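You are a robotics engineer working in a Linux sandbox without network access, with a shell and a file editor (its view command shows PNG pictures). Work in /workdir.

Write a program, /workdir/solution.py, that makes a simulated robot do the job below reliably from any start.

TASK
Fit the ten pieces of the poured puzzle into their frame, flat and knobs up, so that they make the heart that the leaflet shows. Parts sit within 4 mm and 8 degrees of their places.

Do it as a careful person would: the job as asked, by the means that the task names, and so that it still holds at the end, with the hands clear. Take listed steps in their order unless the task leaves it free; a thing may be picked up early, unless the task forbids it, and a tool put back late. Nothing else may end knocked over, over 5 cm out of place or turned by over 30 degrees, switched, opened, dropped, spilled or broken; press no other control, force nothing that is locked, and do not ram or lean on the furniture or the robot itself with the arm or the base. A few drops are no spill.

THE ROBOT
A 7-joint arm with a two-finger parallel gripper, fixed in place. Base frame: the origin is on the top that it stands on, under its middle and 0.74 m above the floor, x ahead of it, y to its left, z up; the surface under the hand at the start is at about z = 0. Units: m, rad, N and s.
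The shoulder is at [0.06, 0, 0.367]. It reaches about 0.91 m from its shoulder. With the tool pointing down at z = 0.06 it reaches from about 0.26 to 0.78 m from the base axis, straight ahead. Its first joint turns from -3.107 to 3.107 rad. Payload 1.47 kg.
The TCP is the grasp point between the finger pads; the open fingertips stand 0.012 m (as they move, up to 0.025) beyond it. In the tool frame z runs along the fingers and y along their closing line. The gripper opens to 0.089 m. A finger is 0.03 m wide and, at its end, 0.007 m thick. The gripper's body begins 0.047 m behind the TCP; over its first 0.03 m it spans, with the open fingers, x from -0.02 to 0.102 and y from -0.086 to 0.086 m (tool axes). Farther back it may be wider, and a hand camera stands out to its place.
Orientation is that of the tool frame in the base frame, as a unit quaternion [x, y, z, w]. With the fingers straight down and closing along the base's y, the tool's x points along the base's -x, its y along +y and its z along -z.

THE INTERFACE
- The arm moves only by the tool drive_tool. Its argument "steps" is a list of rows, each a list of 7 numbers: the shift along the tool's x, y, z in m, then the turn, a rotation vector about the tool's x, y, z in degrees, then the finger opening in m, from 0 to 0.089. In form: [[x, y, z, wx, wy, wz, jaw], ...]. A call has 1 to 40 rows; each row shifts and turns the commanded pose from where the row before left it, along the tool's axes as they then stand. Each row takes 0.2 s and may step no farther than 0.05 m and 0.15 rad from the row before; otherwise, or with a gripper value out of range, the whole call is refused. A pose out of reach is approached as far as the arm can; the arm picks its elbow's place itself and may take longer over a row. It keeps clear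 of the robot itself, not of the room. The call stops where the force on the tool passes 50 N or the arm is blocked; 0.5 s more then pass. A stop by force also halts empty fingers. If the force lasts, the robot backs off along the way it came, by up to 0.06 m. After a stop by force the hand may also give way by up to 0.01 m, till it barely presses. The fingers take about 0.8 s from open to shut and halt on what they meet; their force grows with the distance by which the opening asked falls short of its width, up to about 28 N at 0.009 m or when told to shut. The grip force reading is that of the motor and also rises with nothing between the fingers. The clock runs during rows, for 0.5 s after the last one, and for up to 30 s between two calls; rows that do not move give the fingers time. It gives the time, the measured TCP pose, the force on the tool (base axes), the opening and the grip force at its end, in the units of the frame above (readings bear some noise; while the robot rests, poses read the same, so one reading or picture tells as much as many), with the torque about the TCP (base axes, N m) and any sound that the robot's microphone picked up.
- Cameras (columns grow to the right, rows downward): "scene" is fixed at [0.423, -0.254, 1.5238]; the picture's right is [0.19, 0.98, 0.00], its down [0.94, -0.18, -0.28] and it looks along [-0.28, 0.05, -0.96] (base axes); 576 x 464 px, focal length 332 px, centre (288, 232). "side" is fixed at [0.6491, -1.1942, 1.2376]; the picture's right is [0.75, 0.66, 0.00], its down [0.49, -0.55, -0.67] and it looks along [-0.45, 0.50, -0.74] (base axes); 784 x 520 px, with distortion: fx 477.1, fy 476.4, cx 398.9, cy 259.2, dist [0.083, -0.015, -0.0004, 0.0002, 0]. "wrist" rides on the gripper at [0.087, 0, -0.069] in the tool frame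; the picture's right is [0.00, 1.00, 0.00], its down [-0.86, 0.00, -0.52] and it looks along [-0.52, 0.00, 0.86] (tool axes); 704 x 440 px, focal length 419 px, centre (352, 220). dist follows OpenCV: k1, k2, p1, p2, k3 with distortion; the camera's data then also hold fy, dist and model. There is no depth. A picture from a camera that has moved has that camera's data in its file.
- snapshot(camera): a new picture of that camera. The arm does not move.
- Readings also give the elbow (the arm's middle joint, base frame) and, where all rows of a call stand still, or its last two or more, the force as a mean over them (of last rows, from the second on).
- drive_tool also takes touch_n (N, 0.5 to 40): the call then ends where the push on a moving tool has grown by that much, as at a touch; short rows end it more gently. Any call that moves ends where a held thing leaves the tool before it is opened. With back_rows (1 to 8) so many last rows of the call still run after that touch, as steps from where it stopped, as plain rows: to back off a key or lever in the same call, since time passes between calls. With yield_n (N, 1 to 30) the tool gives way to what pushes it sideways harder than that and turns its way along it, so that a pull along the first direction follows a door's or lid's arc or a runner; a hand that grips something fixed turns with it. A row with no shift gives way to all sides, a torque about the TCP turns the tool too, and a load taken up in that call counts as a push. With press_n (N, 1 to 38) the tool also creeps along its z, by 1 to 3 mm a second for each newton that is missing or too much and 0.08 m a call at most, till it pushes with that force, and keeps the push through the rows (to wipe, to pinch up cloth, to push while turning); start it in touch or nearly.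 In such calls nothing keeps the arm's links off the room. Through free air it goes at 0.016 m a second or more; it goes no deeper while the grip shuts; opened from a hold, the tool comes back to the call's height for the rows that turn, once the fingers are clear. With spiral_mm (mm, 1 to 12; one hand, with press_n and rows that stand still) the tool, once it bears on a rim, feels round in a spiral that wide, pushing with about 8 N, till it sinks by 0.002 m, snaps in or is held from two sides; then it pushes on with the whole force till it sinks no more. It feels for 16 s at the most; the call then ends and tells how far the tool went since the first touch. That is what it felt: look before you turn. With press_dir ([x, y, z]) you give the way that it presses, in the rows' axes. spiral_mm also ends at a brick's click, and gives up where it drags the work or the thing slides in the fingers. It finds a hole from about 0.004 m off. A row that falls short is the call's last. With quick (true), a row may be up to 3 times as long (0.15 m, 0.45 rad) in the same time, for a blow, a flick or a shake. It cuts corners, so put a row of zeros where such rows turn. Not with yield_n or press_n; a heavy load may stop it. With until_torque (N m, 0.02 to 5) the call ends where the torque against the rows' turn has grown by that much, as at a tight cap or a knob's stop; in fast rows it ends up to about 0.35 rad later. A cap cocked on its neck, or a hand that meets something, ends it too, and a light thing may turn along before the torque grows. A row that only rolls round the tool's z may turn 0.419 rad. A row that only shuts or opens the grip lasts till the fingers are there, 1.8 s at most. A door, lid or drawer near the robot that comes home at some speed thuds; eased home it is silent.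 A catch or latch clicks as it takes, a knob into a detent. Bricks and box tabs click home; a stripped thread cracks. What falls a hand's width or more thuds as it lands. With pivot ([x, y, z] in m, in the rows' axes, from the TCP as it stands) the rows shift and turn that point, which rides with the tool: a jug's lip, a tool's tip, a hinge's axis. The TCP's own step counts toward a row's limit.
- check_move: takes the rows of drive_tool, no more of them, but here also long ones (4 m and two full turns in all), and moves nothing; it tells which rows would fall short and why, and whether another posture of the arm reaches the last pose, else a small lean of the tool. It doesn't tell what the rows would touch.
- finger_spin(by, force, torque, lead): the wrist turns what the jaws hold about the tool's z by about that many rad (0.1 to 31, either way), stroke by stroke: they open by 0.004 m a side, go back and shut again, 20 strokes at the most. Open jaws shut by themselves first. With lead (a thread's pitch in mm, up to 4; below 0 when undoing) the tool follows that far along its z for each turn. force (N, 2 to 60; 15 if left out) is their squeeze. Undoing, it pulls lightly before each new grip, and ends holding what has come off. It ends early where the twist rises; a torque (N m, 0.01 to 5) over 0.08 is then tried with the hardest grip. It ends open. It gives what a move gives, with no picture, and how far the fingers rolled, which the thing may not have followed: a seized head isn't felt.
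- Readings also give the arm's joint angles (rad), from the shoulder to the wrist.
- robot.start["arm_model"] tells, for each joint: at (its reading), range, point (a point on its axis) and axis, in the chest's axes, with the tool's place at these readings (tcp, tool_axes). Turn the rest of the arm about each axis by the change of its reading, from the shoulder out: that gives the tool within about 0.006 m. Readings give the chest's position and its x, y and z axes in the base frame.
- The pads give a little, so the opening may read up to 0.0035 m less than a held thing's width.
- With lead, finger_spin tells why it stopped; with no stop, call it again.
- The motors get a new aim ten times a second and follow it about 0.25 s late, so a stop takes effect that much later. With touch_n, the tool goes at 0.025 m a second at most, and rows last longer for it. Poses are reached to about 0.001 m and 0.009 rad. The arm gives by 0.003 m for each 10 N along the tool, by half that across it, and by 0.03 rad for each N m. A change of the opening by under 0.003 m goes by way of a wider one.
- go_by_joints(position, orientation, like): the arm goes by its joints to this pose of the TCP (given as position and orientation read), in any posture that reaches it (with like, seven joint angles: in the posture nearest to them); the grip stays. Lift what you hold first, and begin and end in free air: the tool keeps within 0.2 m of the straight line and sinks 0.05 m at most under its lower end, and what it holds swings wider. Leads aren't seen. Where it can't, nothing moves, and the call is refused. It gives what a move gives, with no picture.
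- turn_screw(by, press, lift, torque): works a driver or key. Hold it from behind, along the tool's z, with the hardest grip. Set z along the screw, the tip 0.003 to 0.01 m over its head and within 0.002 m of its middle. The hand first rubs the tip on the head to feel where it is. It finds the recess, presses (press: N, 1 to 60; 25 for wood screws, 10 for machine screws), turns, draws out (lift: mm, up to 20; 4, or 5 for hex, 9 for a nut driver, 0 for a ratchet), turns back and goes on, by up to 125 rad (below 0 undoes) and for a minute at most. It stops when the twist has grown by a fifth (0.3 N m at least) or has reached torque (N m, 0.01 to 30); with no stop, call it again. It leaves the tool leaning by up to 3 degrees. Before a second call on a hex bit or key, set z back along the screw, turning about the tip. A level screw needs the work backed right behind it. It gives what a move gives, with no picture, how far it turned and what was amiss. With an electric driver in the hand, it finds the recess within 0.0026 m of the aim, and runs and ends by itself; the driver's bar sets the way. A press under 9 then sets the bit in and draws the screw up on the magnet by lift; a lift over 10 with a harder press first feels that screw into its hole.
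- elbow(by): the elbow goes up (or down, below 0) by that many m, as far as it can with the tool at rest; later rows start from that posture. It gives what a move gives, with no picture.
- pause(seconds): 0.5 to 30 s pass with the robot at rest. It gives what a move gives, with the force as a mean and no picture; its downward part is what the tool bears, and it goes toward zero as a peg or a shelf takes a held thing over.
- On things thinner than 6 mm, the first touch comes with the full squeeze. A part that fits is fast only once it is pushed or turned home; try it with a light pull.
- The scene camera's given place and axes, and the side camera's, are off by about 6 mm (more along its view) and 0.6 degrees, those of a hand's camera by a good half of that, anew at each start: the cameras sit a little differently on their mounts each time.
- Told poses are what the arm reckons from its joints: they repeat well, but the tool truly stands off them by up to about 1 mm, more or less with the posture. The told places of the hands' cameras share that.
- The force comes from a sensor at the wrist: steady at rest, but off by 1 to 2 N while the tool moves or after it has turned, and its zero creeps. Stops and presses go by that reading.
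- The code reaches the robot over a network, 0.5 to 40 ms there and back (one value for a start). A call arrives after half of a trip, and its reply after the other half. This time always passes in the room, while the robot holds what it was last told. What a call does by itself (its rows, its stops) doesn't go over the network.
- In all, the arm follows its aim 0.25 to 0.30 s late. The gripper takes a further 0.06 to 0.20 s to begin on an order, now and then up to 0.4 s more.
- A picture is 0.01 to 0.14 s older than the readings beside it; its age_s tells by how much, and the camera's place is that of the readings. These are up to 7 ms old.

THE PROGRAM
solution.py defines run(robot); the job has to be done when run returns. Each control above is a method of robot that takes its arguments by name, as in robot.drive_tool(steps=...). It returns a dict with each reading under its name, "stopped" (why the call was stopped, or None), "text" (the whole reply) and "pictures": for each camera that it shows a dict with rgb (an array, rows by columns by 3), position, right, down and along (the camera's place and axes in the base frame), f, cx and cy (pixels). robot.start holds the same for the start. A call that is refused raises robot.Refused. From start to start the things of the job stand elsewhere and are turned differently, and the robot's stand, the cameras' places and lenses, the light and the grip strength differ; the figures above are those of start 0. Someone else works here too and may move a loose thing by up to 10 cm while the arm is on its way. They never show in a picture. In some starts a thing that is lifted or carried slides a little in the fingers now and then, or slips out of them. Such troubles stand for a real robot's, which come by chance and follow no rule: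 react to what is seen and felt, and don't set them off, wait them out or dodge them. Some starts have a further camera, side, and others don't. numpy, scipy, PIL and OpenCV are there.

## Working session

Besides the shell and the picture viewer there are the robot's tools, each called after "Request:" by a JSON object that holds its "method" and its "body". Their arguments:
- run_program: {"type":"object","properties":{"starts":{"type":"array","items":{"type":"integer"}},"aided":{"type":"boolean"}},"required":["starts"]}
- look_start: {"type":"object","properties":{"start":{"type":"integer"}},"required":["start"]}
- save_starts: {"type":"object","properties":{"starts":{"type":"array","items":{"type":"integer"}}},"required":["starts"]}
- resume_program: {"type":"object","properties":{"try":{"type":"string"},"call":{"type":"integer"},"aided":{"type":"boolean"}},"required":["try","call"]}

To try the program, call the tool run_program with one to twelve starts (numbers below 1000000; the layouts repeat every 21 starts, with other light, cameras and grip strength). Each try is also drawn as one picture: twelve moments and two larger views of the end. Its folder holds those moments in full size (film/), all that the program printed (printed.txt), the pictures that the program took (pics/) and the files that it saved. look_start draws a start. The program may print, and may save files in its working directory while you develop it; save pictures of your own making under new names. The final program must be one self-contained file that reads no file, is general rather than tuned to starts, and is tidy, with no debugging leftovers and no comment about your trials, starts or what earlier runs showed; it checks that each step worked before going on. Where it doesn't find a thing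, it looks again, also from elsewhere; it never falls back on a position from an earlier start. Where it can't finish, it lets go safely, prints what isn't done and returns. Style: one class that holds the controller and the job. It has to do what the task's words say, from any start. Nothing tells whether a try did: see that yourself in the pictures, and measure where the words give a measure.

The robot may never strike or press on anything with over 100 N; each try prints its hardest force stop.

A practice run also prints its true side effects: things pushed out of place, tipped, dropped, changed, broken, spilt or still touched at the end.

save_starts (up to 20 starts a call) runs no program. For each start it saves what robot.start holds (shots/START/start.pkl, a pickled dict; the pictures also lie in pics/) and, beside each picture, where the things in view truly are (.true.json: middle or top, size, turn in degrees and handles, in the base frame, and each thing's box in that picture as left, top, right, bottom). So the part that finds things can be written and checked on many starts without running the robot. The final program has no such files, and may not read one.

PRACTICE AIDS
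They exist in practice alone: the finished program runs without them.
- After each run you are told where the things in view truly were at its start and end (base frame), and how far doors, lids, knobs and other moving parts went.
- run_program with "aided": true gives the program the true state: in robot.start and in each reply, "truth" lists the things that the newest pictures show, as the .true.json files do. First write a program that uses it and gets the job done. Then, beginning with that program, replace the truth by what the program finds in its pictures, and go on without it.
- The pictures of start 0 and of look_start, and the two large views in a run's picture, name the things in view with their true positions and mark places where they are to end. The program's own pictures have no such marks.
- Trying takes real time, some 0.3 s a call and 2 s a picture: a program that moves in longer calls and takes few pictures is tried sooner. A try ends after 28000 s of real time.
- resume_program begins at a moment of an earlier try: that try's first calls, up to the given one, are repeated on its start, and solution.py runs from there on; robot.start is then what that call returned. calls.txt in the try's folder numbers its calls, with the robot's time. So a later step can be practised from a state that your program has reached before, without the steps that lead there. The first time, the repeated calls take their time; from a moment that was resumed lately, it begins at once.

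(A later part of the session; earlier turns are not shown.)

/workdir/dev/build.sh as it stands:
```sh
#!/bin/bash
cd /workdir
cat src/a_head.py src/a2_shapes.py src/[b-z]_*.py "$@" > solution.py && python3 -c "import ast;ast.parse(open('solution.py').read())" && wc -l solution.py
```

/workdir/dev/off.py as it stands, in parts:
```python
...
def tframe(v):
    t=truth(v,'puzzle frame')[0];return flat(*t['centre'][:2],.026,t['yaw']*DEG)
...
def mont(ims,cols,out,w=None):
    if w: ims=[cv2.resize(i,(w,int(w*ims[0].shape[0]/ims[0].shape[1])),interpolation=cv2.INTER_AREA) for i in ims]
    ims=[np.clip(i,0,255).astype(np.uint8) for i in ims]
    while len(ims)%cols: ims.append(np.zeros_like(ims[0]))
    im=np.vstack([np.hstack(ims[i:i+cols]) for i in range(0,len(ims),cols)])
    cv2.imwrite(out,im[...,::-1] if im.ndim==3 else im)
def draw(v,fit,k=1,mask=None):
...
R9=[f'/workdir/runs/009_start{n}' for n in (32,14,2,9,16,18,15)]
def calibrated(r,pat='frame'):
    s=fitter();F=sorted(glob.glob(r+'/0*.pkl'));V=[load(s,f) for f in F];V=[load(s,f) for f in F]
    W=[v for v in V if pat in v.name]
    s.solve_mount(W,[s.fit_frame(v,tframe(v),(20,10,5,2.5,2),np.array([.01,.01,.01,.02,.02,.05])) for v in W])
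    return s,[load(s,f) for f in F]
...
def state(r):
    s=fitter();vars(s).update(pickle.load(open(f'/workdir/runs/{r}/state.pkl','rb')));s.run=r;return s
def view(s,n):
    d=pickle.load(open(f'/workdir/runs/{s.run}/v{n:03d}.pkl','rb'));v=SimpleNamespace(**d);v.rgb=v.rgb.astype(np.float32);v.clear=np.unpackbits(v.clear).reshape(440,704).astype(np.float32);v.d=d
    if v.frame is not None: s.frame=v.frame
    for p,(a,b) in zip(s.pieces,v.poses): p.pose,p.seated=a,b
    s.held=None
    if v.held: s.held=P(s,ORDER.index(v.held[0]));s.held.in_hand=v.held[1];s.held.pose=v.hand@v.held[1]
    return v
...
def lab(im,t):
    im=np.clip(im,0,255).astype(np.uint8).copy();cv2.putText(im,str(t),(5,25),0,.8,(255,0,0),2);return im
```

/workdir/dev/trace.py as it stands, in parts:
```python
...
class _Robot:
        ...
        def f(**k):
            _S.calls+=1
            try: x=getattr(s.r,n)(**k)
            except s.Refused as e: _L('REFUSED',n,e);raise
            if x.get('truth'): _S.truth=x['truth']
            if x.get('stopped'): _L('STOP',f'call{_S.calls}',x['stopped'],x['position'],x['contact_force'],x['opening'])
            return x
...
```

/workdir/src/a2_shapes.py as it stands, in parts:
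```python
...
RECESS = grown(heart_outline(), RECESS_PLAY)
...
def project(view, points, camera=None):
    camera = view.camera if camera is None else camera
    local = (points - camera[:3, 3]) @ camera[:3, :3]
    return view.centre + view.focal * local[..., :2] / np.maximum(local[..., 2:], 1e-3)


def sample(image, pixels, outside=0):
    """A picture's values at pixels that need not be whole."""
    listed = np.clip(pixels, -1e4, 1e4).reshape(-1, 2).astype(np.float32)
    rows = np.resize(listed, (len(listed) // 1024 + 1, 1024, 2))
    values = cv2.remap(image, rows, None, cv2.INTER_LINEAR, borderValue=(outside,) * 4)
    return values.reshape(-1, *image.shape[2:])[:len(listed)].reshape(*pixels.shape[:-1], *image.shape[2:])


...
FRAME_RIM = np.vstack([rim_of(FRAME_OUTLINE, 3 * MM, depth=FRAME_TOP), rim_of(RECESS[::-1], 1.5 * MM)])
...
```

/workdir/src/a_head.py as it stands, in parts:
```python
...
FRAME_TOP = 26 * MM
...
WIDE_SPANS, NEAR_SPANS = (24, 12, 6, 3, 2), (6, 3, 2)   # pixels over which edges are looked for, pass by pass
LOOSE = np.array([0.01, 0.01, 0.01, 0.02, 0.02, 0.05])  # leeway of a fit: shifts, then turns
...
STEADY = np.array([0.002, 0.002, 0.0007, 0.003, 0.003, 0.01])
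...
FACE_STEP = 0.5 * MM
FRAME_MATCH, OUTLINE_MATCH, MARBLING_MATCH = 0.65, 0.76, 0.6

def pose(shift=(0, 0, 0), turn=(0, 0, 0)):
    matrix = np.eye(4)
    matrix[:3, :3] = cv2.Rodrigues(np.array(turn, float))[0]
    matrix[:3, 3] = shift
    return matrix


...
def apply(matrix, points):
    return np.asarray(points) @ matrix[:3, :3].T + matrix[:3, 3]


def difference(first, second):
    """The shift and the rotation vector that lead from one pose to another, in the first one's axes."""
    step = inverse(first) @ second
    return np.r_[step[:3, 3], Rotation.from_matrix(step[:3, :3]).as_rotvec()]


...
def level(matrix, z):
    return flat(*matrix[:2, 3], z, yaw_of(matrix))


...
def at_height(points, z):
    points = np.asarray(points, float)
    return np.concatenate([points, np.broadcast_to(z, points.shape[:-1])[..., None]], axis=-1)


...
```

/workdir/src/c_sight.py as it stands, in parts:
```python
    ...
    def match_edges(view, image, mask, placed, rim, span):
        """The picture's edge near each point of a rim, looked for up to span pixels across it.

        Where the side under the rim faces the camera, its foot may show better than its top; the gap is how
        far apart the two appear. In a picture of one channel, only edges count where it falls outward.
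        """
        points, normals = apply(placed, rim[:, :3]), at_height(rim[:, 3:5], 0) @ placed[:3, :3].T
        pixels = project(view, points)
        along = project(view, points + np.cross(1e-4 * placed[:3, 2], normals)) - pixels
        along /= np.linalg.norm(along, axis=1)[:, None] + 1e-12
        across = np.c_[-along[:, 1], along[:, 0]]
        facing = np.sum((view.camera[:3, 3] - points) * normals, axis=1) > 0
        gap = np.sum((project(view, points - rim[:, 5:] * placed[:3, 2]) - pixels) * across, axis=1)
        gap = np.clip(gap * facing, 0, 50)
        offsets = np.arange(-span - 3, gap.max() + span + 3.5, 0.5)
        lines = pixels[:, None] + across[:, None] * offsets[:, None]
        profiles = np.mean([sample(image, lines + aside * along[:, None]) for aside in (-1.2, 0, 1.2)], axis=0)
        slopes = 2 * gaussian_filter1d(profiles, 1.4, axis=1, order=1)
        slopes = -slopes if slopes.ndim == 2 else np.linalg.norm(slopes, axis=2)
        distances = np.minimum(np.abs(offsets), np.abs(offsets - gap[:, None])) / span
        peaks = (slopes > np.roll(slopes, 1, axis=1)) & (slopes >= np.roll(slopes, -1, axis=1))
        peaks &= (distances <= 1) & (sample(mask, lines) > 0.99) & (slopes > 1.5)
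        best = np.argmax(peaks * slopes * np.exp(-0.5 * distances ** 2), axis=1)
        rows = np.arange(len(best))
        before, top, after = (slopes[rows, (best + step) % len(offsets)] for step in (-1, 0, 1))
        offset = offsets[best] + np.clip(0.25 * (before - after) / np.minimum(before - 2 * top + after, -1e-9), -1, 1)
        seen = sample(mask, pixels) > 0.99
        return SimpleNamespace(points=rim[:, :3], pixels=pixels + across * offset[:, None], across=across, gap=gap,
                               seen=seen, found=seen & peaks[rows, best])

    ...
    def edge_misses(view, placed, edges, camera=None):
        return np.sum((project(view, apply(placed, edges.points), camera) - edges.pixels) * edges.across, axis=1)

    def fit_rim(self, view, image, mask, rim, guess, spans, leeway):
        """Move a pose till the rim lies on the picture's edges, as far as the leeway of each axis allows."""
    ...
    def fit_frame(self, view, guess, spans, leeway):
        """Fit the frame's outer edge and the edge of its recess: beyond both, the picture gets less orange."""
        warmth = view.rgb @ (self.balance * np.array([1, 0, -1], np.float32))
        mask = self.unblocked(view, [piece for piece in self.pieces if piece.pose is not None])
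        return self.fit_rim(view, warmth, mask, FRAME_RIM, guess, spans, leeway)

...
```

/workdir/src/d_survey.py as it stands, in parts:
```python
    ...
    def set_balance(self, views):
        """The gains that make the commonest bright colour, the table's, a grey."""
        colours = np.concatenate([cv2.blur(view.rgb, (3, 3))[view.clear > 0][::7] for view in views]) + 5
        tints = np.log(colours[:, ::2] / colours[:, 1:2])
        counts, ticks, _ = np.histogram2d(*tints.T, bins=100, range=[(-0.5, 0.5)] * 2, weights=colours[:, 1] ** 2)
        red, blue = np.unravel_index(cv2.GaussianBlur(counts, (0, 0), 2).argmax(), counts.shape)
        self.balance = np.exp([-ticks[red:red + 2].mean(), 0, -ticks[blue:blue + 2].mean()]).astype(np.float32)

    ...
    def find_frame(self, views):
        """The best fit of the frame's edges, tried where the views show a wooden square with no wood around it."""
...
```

```bash
cd /workdir && cat dev/off.py dev/show.py dev/mont.py; ls runs; ls runs/010_start0 | head -20; head -60 runs/010_start0/log.txt
```

```text
import pickle,glob,sys,time
import numpy as np,cv2
src=''.join(open(f).read() for f in sorted(glob.glob('/workdir/src/*.py'),key=lambda f:f.replace('a_head','a1')))
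exec(compile(src,'joined','exec'));open('/workdir/joined','w').write(src)
np.set_printoptions(precision=2,suppress=True,linewidth=170)
class Fake:
    class Refused(Exception): pass
    def __init__(s): s.start=pickle.load(open('/workdir/shots/0/start.pkl','rb'))
    def snapshot(s,camera): return {'pictures':{'wrist':s.d['pic']}}
def fitter():
    s=PuzzleFitter(Fake());s.calibrated=False;return s
def load(s,f):
    d=pickle.load(open(f,'rb'));s.robot.d=d;s.reading=d;v=s.snap();v.d=d;v.name=f.split('/')[-1][:-4];return v
def truth(v,name): return [t for t in v.d['truth'] if t['name']==name]
def tframe(v):
    t=truth(v,'puzzle frame')[0];return flat(*t['centre'][:2],.026,t['yaw']*DEG)
ORDER=['left outer lobe','left inner lobe','left middle','left tip','left flank','right middle','right tip','right inner lobe','right flank','right outer lobe']
def tpiece(T,p):
    t=[t for t in T if t['name']=='puzzle piece'][ORDER.index(p.name)]
    c=(p.outline.min(0)+p.outline.max(0))/2
    return flat(*t['centre'][:2],t['centre'][2]-.004,t['yaw']*DEG)@pose((*-c,0))
def mont(ims,cols,out,w=None):
    if w: ims=[cv2.resize(i,(w,int(w*ims[0].shape[0]/ims[0].shape[1])),interpolation=cv2.INTER_AREA) for i in ims]
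    ims=[np.clip(i,0,255).astype(np.uint8) for i in ims]
    while len(ims)%cols: ims.append(np.zeros_like(ims[0]))
    im=np.vstack([np.hstack(ims[i:i+cols]) for i in range(0,len(ims),cols)])
    cv2.imwrite(out,im[...,::-1] if im.ndim==3 else im)
def draw(v,fit,k=1,mask=None):
    im=v.rgb.copy()
    m=v.clear if mask is None else mask
    im[m<.5]=im[m<.5]*.7+(60,0,60)
    im=cv2.resize(im,None,fx=k,fy=k,interpolation=cv2.INTER_CUBIC)
    e=fit.edges;P=project(v,apply(fit.pose,e.points))
    for p,g,sn in zip(P,e.good,e.seen):
        if sn: cv2.circle(im,tuple(((p+.5)*k-.5).round().astype(int).tolist()),1,(0,0,255) if g else (255,0,0),-1)
    return im
R9=[f'/workdir/runs/009_start{n}' for n in (32,14,2,9,16,18,15)]
def calibrated(r,pat='frame'):
    s=fitter();F=sorted(glob.glob(r+'/0*.pkl'));V=[load(s,f) for f in F];V=[load(s,f) for f in F]
    W=[v for v in V if pat in v.name]
    s.solve_mount(W,[s.fit_frame(v,tframe(v),(20,10,5,2.5,2),np.array([.01,.01,.01,.02,.02,.05])) for v in W])
    return s,[load(s,f) for f in F]
def tleaf(V):
    for v in V:
        for t in truth(v,'puzzle leaflet'): return flat(*t['centre'][:2],0,t['yaw']*DEG)@pose((0,-.1005,0))
def state(r):
    s=fitter();vars(s).update(pickle.load(open(f'/workdir/runs/{r}/state.pkl','rb')));s.run=r;return s
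def view(s,n):
    d=pickle.load(open(f'/workdir/runs/{s.run}/v{n:03d}.pkl','rb'));v=SimpleNamespace(**d);v.rgb=v.rgb.astype(np.float32);v.clear=np.unpackbits(v.clear).reshape(440,704).astype(np.float32);v.d=d
    if v.frame is not None: s.frame=v.frame
    for p,(a,b) in zip(s.pieces,v.poses): p.pose,p.seated=a,b
    s.held=None
    if v.held: s.held=P(s,ORDER.index(v.held[0]));s.held.in_hand=v.held[1];s.held.pose=v.hand@v.held[1]
    return v
def P(s,k): return [p for p in s.pieces if p.name==ORDER[k]][0]
def lab(im,t):
    im=np.clip(im,0,255).astype(np.uint8).copy();cv2.putText(im,str(t),(5,25),0,.8,(255,0,0),2);return im
exec(open('/workdir/dev/off.py').read())
s=state(sys.argv[1]);N=[int(x) for x in sys.argv[2:]]
mont([lab(view(s,n).rgb,n) for n in N],3 if len(N)>4 else 2,'/workdir/v/m1.png',600 if len(N)>4 else 704)
import sys,pickle,cv2,numpy as np,glob
def load(f):
    if f.endswith('.pkl'): return pickle.load(open(f,'rb'))['pic']['rgb'][...,::-1].copy()
    return cv2.imread(f)
def mont(ims,cols,out,w=None):
    if w: ims=[cv2.resize(i,(w,int(w*ims[0].shape[0]/ims[0].shape[1])),interpolation=cv2.INTER_AREA) for i in ims]
    ims=list(ims)
    while len(ims)%cols: ims.append(np.zeros_like(ims[0]))
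    cv2.imwrite(out,np.vstack([np.hstack(ims[i:i+cols]) for i in range(0,len(ims),cols)]))
if __name__=='__main__':
    out,cols,w=sys.argv[1],int(sys.argv[2]),int(sys.argv[3])
    ims=[]
    for f in sys.argv[4:]:
        i=load(f); cv2.putText(i,f.split('/')[-1][:-4],(5,25),0,0.9,(0,0,255),2); ims.append(i)
    mont(ims,cols,out,w)
002_start1
004_start0
005_start13
006_start13
007_start13
008_start11
008_start14
008_start5
009_start14
009_start15
009_start16
009_start18
009_start2
009_start32
009_start9
010_start0
calls.txt
film
film.png
log.txt
pics
printed.txt
solution.py
state.pkl
v000.pkl
v001.pkl
v002.pkl
v003.pkl
v004.pkl
v005.pkl
v006.pkl
v007.pkl
v008.pkl
v009.pkl
v010.pkl
v011.pkl
explore @call3
  find_leaflet [#0 #1..11] -> (549.2 139.7 0.0 y-45.8 t0.0) 
  find_frame [#0 #1..11] -> None 
  find_leaflet [#0 #1..22] -> (549.3 139.7 0.0 y-45.8 t0.0) 
  find_frame [#11 #12..11] -> (466.3 7.9 26.0 y-37.7 t0.0) 
  calibrate @call60
    fit_frame #22 s=0.79 [ 2.22  1.3  -2.96 -9.95  3.23  3.57]
    fit_frame #23 s=0.61 [ 7.86  1.48 -2.8  -6.33 -5.76  3.87]
    fit_frame #24 s=0.70 [ 1.51  6.36 -2.81 11.71 -0.87 -3.37]
    fit_frame #25 s=0.78 [ 8.34  5.04 -2.82 10.91 -2.37  1.7 ]
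  calibrate -> True [-0.   -0.24 -4.1   5.46 -2.25 -1.5 ]
  visit_spots [#11 #12..11] @call69
    name_piece #26 [ 334.9  -172.26    8.  ] -> [<p4>(334.6 -173.1 7.5 y-92.1 t0.0)s=0.88 <p4>(333.2 -174.8 8.2 y77.2 t0.0)s=0.31..12] 
    name_piece #27 [ 680.9  -238.23    8.  ] -> [<p6>(683.1 -238.2 8.1 y154.8 t0.0)s=0.93 <p3>(683.2 -236.3 8.0 y109.8 t0.0)s=0.54..12] 
    name_piece #28 [341.01 231.16   8.  ] -> [<p3>(341.8 230.7 8.0 y-145.4 t0.0)s=0.94 <p2>(341.0 233.1 8.0 y-145.4 t0.0)s=0.50..12] 
    name_piece #29 [311.9  125.41   8.  ] -> [<p2>(311.3 127.3 7.8 y7.9 t0.0)s=0.95 <p6>(311.3 127.8 8.0 y44.1 t0.0)s=0.34..12] 
    name_piece #30 [300.95 357.14   8.  ] -> [<p5>(300.8 361.2 8.0 y39.8 t0.0)s=0.94 <p5>(301.9 360.5 7.9 y-132.6 t0.0)s=0.49..12] 
    name_piece #31 [ 579.39 -176.81    8.  ] -> [<p7>(581.9 -177.2 7.7 y-56.9 t0.0)s=0.88 <p0>(580.0 -175.0 8.1 y-98.3 t0.0)s=0.42..12] 
    name_piece #32 [ 521.39 -372.45    8.  ] -> [<p1>(524.0 -372.9 8.0 y-169.0 t0.0)s=0.87 <p9>(524.7 -372.4 8.1 y-125.2 t0.0)s=0.54..12] 
    name_piece #33 [ 445.52 -295.9     8.  ] -> [<p9>(443.6 -293.1 8.3 y-14.8 t0.0)s=0.91 <p1>(444.2 -293.0 8.0 y-59.1 t0.0)s=0.66..12] 
    name_piece #34 [199.2  180.68   8.  ] -> [<p8>(199.1 172.5 7.4 y-4.4 t0.0)s=0.92 <p2>(199.4 173.0 8.1 y-37.3 t0.0)s=0.32..12] 
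    name_piece #35 [755.02 -93.66   8.  ] -> [<p0>(764.1 -86.7 8.0 y124.5 t0.0)s=0.89 <p7>(762.2 -86.0 8.1 y168.5 t0.0)s=0.50..12] 
  visit_spots -> None 
explore -> None 
advance <p3> @call96
  pick <p3> (0.0 0.0 27.0 y105.0 t0.0) @call96
    follow_marbling [#36] <p3> s=0.96 [ 0.03  0.19  0.29 -0.29  0.81 -0.25]
    fit_piece #36 <p3> s=0.95 [ 0.13 -0.11 -0.25  0.02  0.22  0.12]
    fit_piece #37 <p3> s=0.92 [-0.01 -0.35 -0.02  0.13  0.09  3.14]
  pick -> True [-0.64 -0.1  27.07]
  insert @call103
    STOP call104 stopped in row 23: the held thing left the tool; the commanded pose is now the measured one [0.4309, -0.0193, 0.0887] [0.3, -0.1, -0.2] 0.0
  insert -> False 
advance -> False 
locate <p3> [430.9  -19.94  62.  ] @call107
  search_marbling #38 <p3> [430.9  -19.94  62.  ] 0.1500 -> (437.1 12.6 28.0 y-13.8 t1.2)s=0.92 
  measure_closely <p3> [437.13  12.56  27.98] @call109
    search_marbling #39 <p3> [437.13  12.56  27.98] 0.0300 -> (437.5 12.6 27.8 y-13.8 t0.9)s=0.96 
    follow_marbling [#39] <p3> s=0.96 [ 0.01 -0.   -0.02 -0.96 -0.4  -0.05]
    search_marbling #40 <p3> [437.13  12.56  27.98] 0.0300 -> (437.7 11.9 28.2 y-14.0 t1.1)s=0.97 
    follow_marbling [#39 #40] <p3> s=0.95 [-0.05  0.41  0.93  4.22 -9.73 -1.15]
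  measure_closely -> True (437.8 12.3 28.0 y-14.1 t0.0)
locate -> True (437.8 12.3 28.0 y-14.1 t0.0)
inspect @call114
  fit_frame #41 s=0.80 [-0.25  0.24  0.18 -1.78 -1.37  2.66]
inspect -> None 
advance <p3> @call116
  pick <p3> (0.0 0.0 27.0 y60.0 t0.0) @call116
    follow_marbling [#42] <p3> s=0.97 [ 0.04 -0.25  0.1  -0.44  0.27  2.03]
    fit_piece #42 <p3> s=0.80 [ 0.36  0.12  0.29 -0.41  0.31 14.47]
    fit_piece #43 <p3> s=0.69 [  0.37   0.11  -0.01  -0.02   0.   -11.55]
  pick -> True [ 0.43  0.26 26.46]
  insert @call123
    has_slid #44 @call125
      follow_marbling [#44] <p3> s=0.95 [ 0.01  0.14  0.21  0.39  0.13 -0.95]
    has_slid -> False 
    fit_frame #44 s=0.80 [ 0.42 -0.33 -0.01 -0.86 -1.55 -0.36]
    roomiest_pose <p3> (-15.7 -47.8 2.0 y0.0 t0.0) 0.0025 -> (-15.0 -46.7 2.0 y0.0 t0.0) [0.65 1.11 0.   0.   0.   0.11]
    hover (-15.0 -46.7 2.0 y0.0 t0.0) @call125
      has_slid #45 @call127
```

```bash
cd /workdir && cat > t.py <<'E'
exec(open('dev/off.py').read())
s=state('010_start0');ims=[]
for n in (23,41):
    v=view(s,n);f=s.fit_frame(v,s.frame,WIDE_SPANS,LOOSE);e=f.edges
    m=s.edge_misses(v,f.pose,e)
    k=(FRAME_RIM[:,5]==0)
    print(n,f.score,e.good[~k].sum(),e.seen[~k].sum(),e.good[k].sum(),e.seen[k].sum())
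    print(np.round(m[k&e.seen][::6],1))
    im=draw(v,f,3);c=project(v,f.pose[:3,3])*3;x,y=int(c[0]),int(c[1])
    y=np.clip(y,480,1320-480)
    ims.append(im[y-480:y+480,x-480:x+480])
mont(ims,2,'v/m1.png')
E
python3 t.py
```

```text
23 0.6108870967741935 181 188 122 308
[ 1.6 -1.4 -1.9  0.2  4.   0.3  0.5  0.7  0.3 -0.3 -2.  -0.2  0.2  0.6  0.7 -1.8 -1.4 -1.4 -1.3 -1.4 -0.1 -0.1  0.6  0.4 -1.9 -1.6 -1.5 -1.6 -1.7 -2.  -1.4  1.4 -1.2
 -1.1 -1.  -0.8 -1.2 -1.4 -1.1  2.   1.7 -1.6 -1.7 -1.4 -1.7  1.4  2.  -1.4 -1.2  0.3 -1.1 -1. ]
41 0.7992831541218638 205 208 241 350
[ 1.4  1.6  1.6  1.   1.5  1.3 -1.   0.5  1.6 -2.   0.9 -0.7 -0.2  1.   0.1  0.7 -0.1 -1.1 -1.2 -0.6 -1.4  0.2  0.4  0.1  0.3  0.5 -0.5  1.3 -0.6 -1.  -0.4 -0.2 -0.
  0.6  0.  -0.1  0.5  1.1  0.1 -0.5 -0.5 -0.2 -0.8 -0.8 -0.8 -0.7 -0.4 -1.7  1.3 -1.3 -1.3 -0.4  1.2  1.6  0.8  1.   6.   0.9  1.3]
```

View /workdir/v/m1.png

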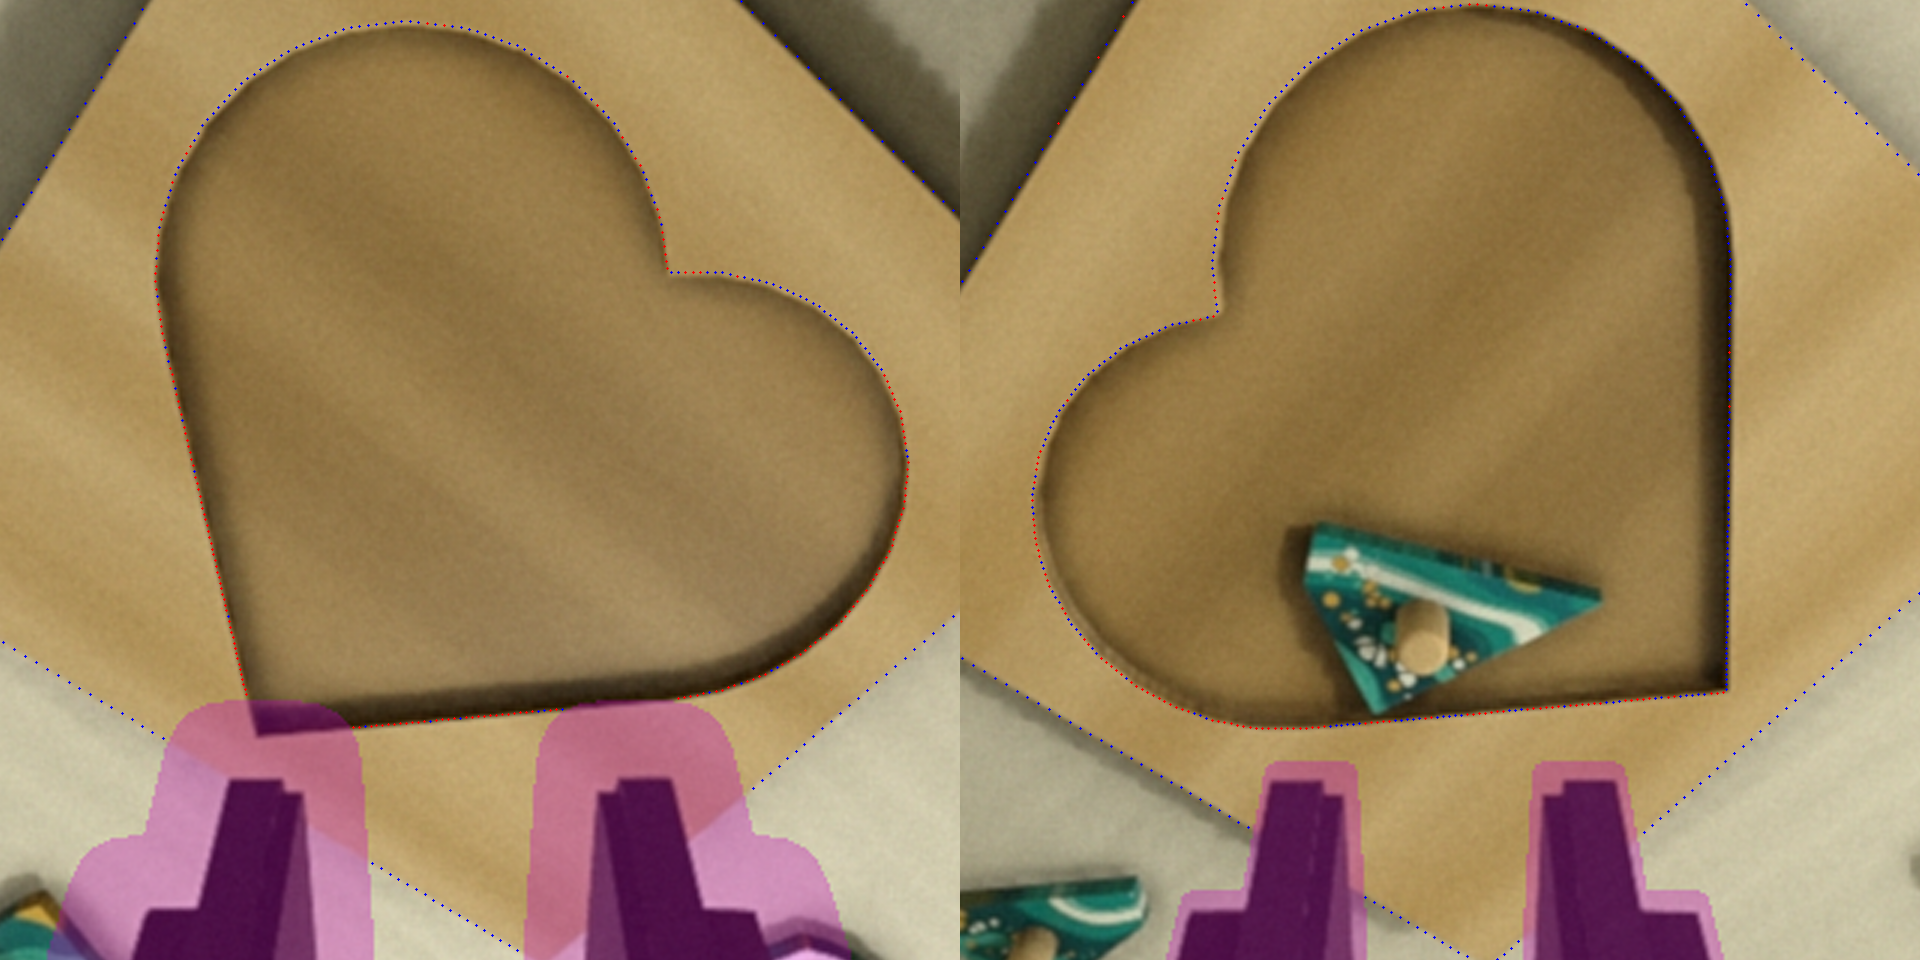

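```bash
cd /workdir && cat > t.py <<'E'
exec(open('dev/off.py').read())
def prof(s,v,F):
    a,b=apply(F,at_height(RECESS[[0,1]],0))
    for a,b in (apply(F,at_height(RECESS[[0,1]],0)),apply(F,at_height(RECESS[[-1,0]],0))):
        A,B=project(v,a),project(v,b);d=(B-A)/np.linalg.norm(B-A);n=np.array([-d[1],d[0]])
        pts=np.linspace(A,B,100)[30:70,None]+n*np.arange(-7,8)[:,None]
        p=sample(v.rgb,pts).mean(0)
        print('Y  ',np.round(p@[.299,.587,.114]));print('R-B',np.round(p@[1,0,-1]));print('wrm',np.round(p@(s.balance*[1,0,-1])))
s=state('010_start0');v=view(s,23);print(s.balance)
prof(s,v,s.fit_frame(v,s.frame,WIDE_SPANS,LOOSE).pose)
for r in R9[:3]:
    s,V=calibrated(r);s.set_balance(V[:11]);v=[v for v in V if 'frame' in v.name][0];print(s.balance);prof(s,v,s.fit_frame(v,s.frame,WIDE_SPANS,LOOSE).pose)
E
python3 t.py
```

```text
[0.98 1.   1.17]
Y   [ 58.  53.  49.  44.  37.  34.  39.  85. 144. 168. 168. 167. 167. 167. 167.]
R-B [37. 35. 34. 34. 34. 36. 42. 53. 66. 75. 79. 80. 80. 80. 80.]
wrm [30. 28. 28. 29. 30. 33. 39. 43. 46. 51. 55. 57. 57. 57. 56.]
Y   [ 92.  87.  83.  80.  75.  70.  76. 114. 152. 161. 159. 159. 158. 158. 158.]
R-B [59. 57. 54. 52. 51. 52. 57. 65. 74. 79. 81. 81. 80. 80. 80.]
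wrm [48. 46. 43. 42. 41. 44. 49. 50. 52. 57. 59. 59. 58. 58. 59.]
[0.98 1.   1.11]
Y   [ 53.  46.  40.  33.  29.  26.  17.  62. 152. 155. 150. 150. 150. 150. 150.]
R-B [39. 34. 30. 27. 24. 24. 24. 41. 59. 67. 70. 70. 69. 69. 69.]
wrm [34. 30. 27. 24. 22. 22. 23. 35. 43. 51. 54. 54. 54. 54. 54.]
Y   [ 74.  69.  66.  63.  58.  56. 124. 151. 145. 144. 144. 144. 144. 144. 144.]
R-B [52. 50. 47. 45. 46. 50. 59. 67. 70. 71. 71. 71. 71. 71. 71.]
wrm [45. 43. 41. 39. 40. 46. 46. 51. 55. 56. 56. 56. 56. 56. 56.]
[0.94 1.   1.12]
Y   [ 46.  40.  34.  30.  26.  25.  42.  80. 113. 128. 130. 130. 129. 129. 129.]
R-B [37. 33. 30. 27. 25. 28. 35. 46. 57. 64. 67. 68. 68. 68. 68.]
wrm [31. 28. 25. 23. 22. 24. 29. 34. 39. 44. 47. 48. 48. 48. 48.]
Y   [ 69.  65.  61.  58.  55.  59.  80. 106. 120. 123. 122. 122. 122. 122. 122.]
R-B [53. 51. 48. 47. 46. 48. 53. 59. 64. 67. 68. 68. 68. 68. 68.]
wrm [43. 41. 40. 38. 38. 39. 41. 43. 46. 48. 49. 49. 49. 49. 49.]
[1.02 1.   1.1 ]
Y   [ 81.  77.  74.  74.  77.  76.  82. 113. 141. 141. 139. 139. 139. 139. 139.]
R-B [49. 47. 46. 46. 45. 46. 48. 51. 55. 57. 58. 57. 57. 57. 57.]
wrm [46. 44. 43. 43. 42. 43. 45. 46. 47. 50. 50. 50. 50. 50. 50.]
Y   [ 48.  44.  41.  39.  37.  35.  37.  75. 135. 153. 151. 150. 150. 149. 149.]
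R-B [32. 29. 28. 27. 26. 27. 32. 42. 53. 60. 62. 63. 63. 63. 63.]
wrm [30. 28. 27. 26. 25. 26. 32. 39. 45. 52. 54. 55. 55. 55. 55.]
```

```bash
cd /workdir && python3 - <<'E'
import re
p='src/c_sight.py';s=open(p).read()
s=s.replace('''        far apart the two appear. In a picture of one channel, only edges count where it falls outward.
''','''        far apart the two appear. In a picture of two channels, only edges count where the first falls outward.
''')
s=s.replace('''        slopes = 2 * gaussian_filter1d(profiles, 1.4, axis=1, order=1)
        slopes = -slopes if slopes.ndim == 2 else np.linalg.norm(slopes, axis=2)
''','''        changes = 2 * gaussian_filter1d(profiles, 1.4, axis=1, order=1)
        slopes = np.linalg.norm(changes, axis=2)
''')
s=s.replace('''(slopes > 1.5)
''','''(slopes > 1.5)
        if image.shape[2] == 2:
            peaks &= changes[..., 0] < -0.03 * slopes
''')
s=s.replace('''        warmth = view.rgb @ (self.balance * np.array([1, 0, -1], np.float32))
''','''        warmth = cv2.GaussianBlur(view.rgb @ (self.balance * np.array([1, 0, -1], np.float32)), (0, 0), 1.2)
        image = np.dstack([warmth, view.rgb @ np.array([0.1, 0.2, 0.04], np.float32)])
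''').replace('self.fit_rim(view, warmth, mask','self.fit_rim(view, image, mask')
open(p,'w').write(s)
E
cat > dev/frames.py <<'E'
exec(open('dev/off.py').read())
import re
def ev(r):
    s=state(r);F=s.frame.copy()
    N=[int(x) for x in re.findall(r'fit_frame #(\d+)',open(f'runs/{r}/log.txt').read())][4:]
    o=[]
    for n in N:
        v=view(s,n);f=s.fit_frame(v,level(s.frame,FRAME_TOP),NEAR_SPANS,STEADY);o.append([n,f.score,*difference(level(F,FRAME_TOP),f.pose)*1e3])
    o=np.array(o);print(r,np.sort(o[:,1])[:8],np.median(o[:,1]),o[o[:,1].argsort()[:8],0],o[:,2:].std(0))
    V=[view(s,n) for n in range(11)];print(s.find_frame(V) is not None,s.dbg)
for r in sys.argv[1:]: ev(r)
for r in R9:
    s,V=calibrated(r);s.set_balance(V[:11])
    print(r[-10:],[round(s.fit_frame(v,s.frame,WIDE_SPANS,LOOSE).score,2).item() for v in V if 'frame' in v.name],difference(tframe([v for v in V if 'frame' in v.name][0]),s.frame)*1e3,s.find_frame(V[:11]) is not None,np.array(s.dbg))
E
python3 dev/frames.py 010_start0
```

```text
010_start0 [0.8  0.8  0.81 0.84 0.86 0.89 0.89 0.89] 0.984990961796027 [128. 130. 129.  92.  91. 137.  93. 136.] [0.35 0.26 0.27 1.48 1.01 0.75]
True [np.float64(0.36), np.float64(0.45), np.float64(0.35), np.float64(1.0)]
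09_start32 [1.0, 1.0, 1.0, 0.99] [-0.19  0.02  0.    0.    0.   -2.81] True [0.31 0.44 0.15 1.  ]
09_start14 [1.0, 1.0, 0.99, 0.99] [0.51 0.32 0.   0.   0.   0.59] True [0.35 0.42 0.33 0.98]
009_start2 [0.99, 1.0, 0.99, 1.0] [-0.33 -1.17  0.    0.    0.    1.86] True [0.28 1.   0.35 0.45]
009_start9 [1.0, 1.0, 1.0, 0.98] [0.79 1.09 0.   0.   0.   5.69] True [1.   0.38 0.36 0.38]
09_start16 [1.0, 1.0, 1.0, 1.0] [  0.77  -0.23   0.     0.     0.   -11.77] True [0.32 0.4  0.29 0.96]
09_start18 [1.0, 1.0, 0.99, 1.0] [ 0.05 -0.02  0.    0.    0.   -7.66] True [0.33 0.45 0.35 0.98]
09_start15 [1.0, 1.0, 1.0, 1.0] [0.07 0.13 0.   0.   0.   2.4 ] True [0.42 0.39 0.35 0.87]
```

```bash
cd /workdir && grep -B4 -A1 "has_slid -> True" runs/010_start0/log.txt | cut -c1-150; cat > t.py <<'E'
exec(open('dev/off.py').read())
s=state('010_start0');ims=[]
for n in (128,92):
    v=view(s,n);f=s.fit_frame(v,level(s.frame,FRAME_TOP),NEAR_SPANS,STEADY);ims.append(lab(draw(v,f),n))
for n in (52,53,66,67): ims.append(lab(view(s,n).rgb,n))
mont(ims,2,'v/m1.png')
E
python3 t.py
```

```text
  insert @call149
    has_slid #53 @call151
      follow_marbling [#53] <p6> s=0.87 [ 0.02 -0.16 -0.3   0.15  0.01 41.84]
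      follow_marbling [#53] <p6> s=0.87 [  0.19  -0.34  -0.99  25.23 -12.02  48.83]
    has_slid -> True 
  insert -> False 
--
  insert @call192
    has_slid #67 @call194
      follow_marbling [#67] <p4> s=0.73 [ -0.05   0.4   -1.15   0.05  -0.27 -58.6 ]
      follow_marbling [#67] <p4> s=0.73 [ -0.15   0.39  -1.8   23.12 -25.04 -60.08]
    has_slid -> True 
  insert -> False 
  park [(0.0 0.0 27.0 y75.0 t0.0) (0.0 0.0 27.0 y0.0 t0.0)..21] @call194
    has_slid #68 @call196
      follow_marbling [#68] <p4> s=0.65 [ 1.07  1.19 -1.36 -1.18  0.47 10.87]
      follow_marbling [#68] <p4> s=0.75 [  0.11  -1.44  -4.08 -72.04  61.78  -8.68]
    has_slid -> True 
      STOP call198 stopped in row 6: the force on the tool changed by as much as was asked; the commanded pose now lies on the row's line, as far alon
--
  insert @call252
    has_slid #86 @call254
      follow_marbling [#86] <p8> s=0.80 [ 2.41  1.69 -1.13 -0.09 -0.45 25.36]
      follow_marbling [#86] <p8> s=0.83 [ 1.14  0.92 -3.43  5.38 -1.7  31.27]
    has_slid -> True 
  insert -> False 
--
    hover (18.5 6.1 2.0 y-0.3 t0.0) @call290
      has_slid #98 @call292
        follow_marbling [#98] <p5> s=0.75 [ 0.67  0.24  0.07  0.22  0.19 21.  ]
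        follow_marbling [#98] <p5> s=0.75 [ 0.32  0.03 -0.51  8.27 46.99 15.19]
      has_slid -> True 
    hover -> False 
--
  insert @call350
    has_slid #116 @call352
      follow_marbling [#116] <p0> s=0.70 [-2.44  2.44 -2.38  0.72 -0.15 -4.77]
      follow_marbling [#116] <p0> s=0.82 [ -0.42   0.59  -5.9    7.41 -11.52   8.05]
    has_slid -> True 
  insert -> False 
--
    hover (23.7 50.3 2.0 y1.0 t0.0) @call435
      has_slid #144 @call437
        follow_marbling [#144] <p7> s=0.80 [  1.02   1.22  -1.14   0.24  -0.3  -11.55]
        follow_marbling [#144] <p7> s=0.83 [ 0.39  0.43 -2.67  6.49 -0.73 -2.35]
      has_slid -> True 
    hover -> False 
```

View /workdir/v/m1.png

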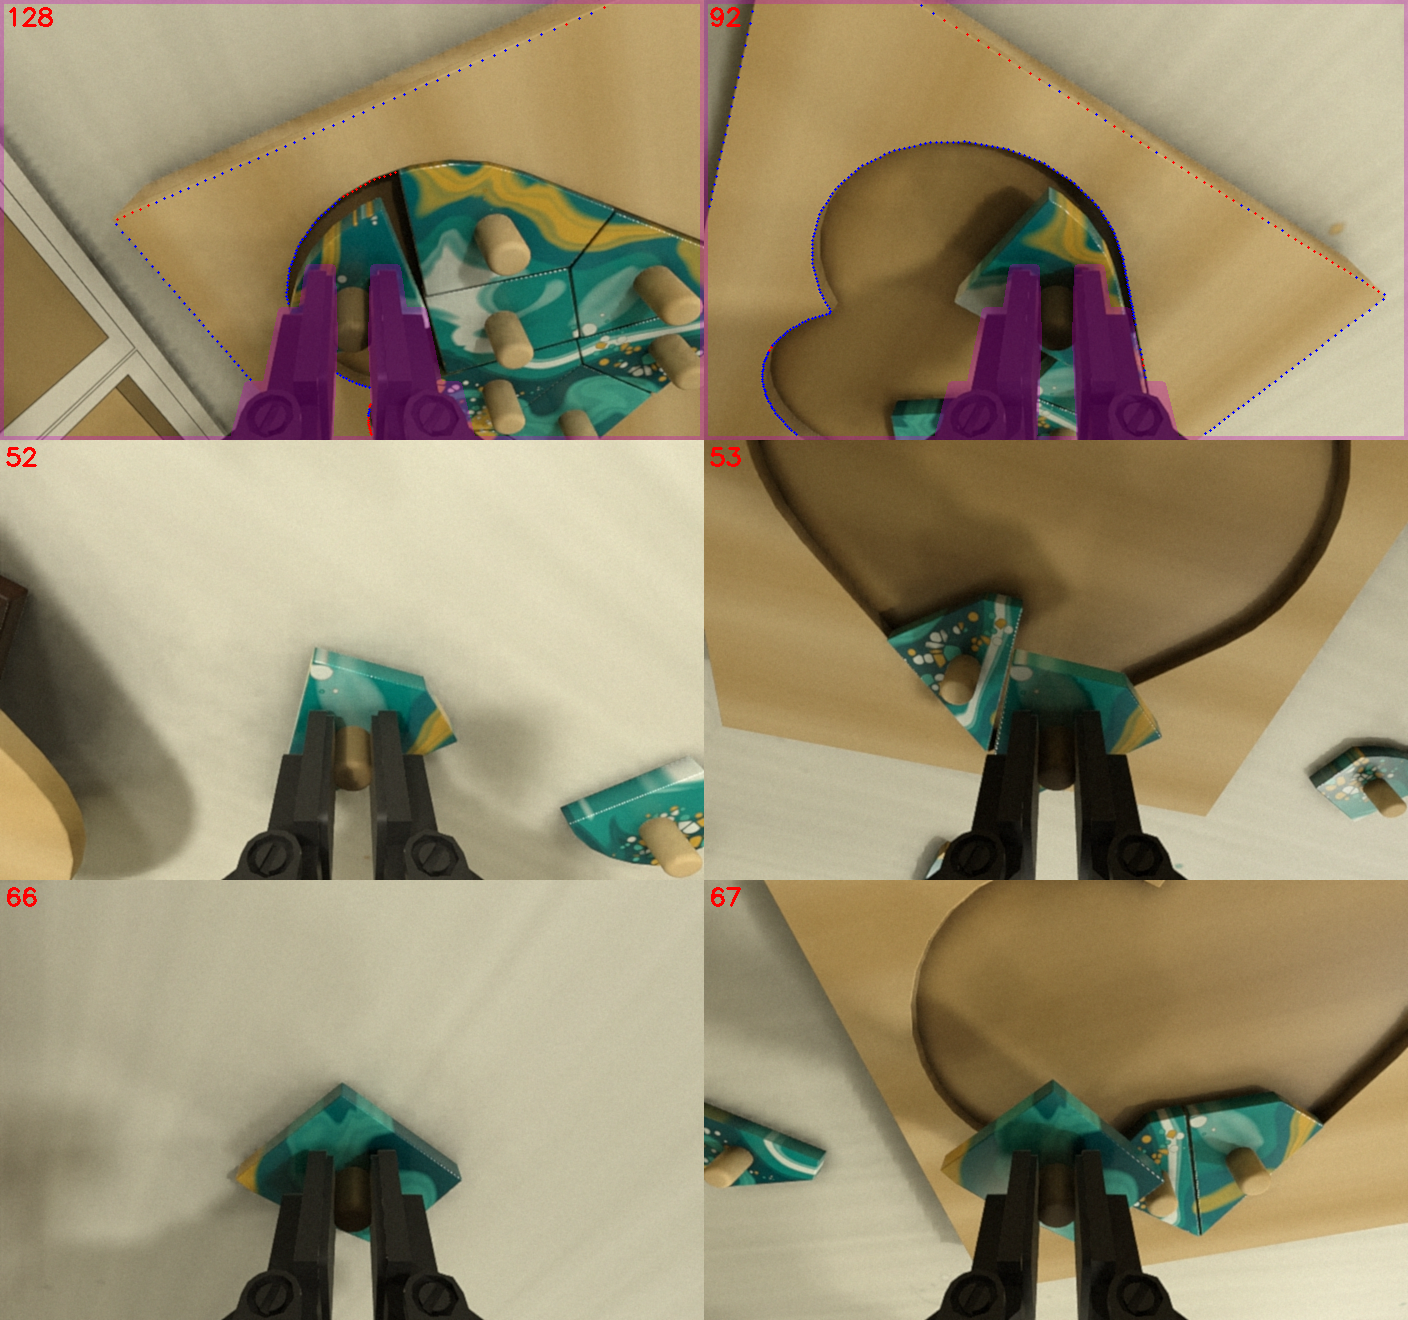

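```bash
cd /workdir && sed -i 's/= 0.65, 0.76, 0.6$/= 0.65, 0.76, 0.5/' src/a_head.py && dev/build.sh dev/trace.py
```

```text
1353 solution.py
```

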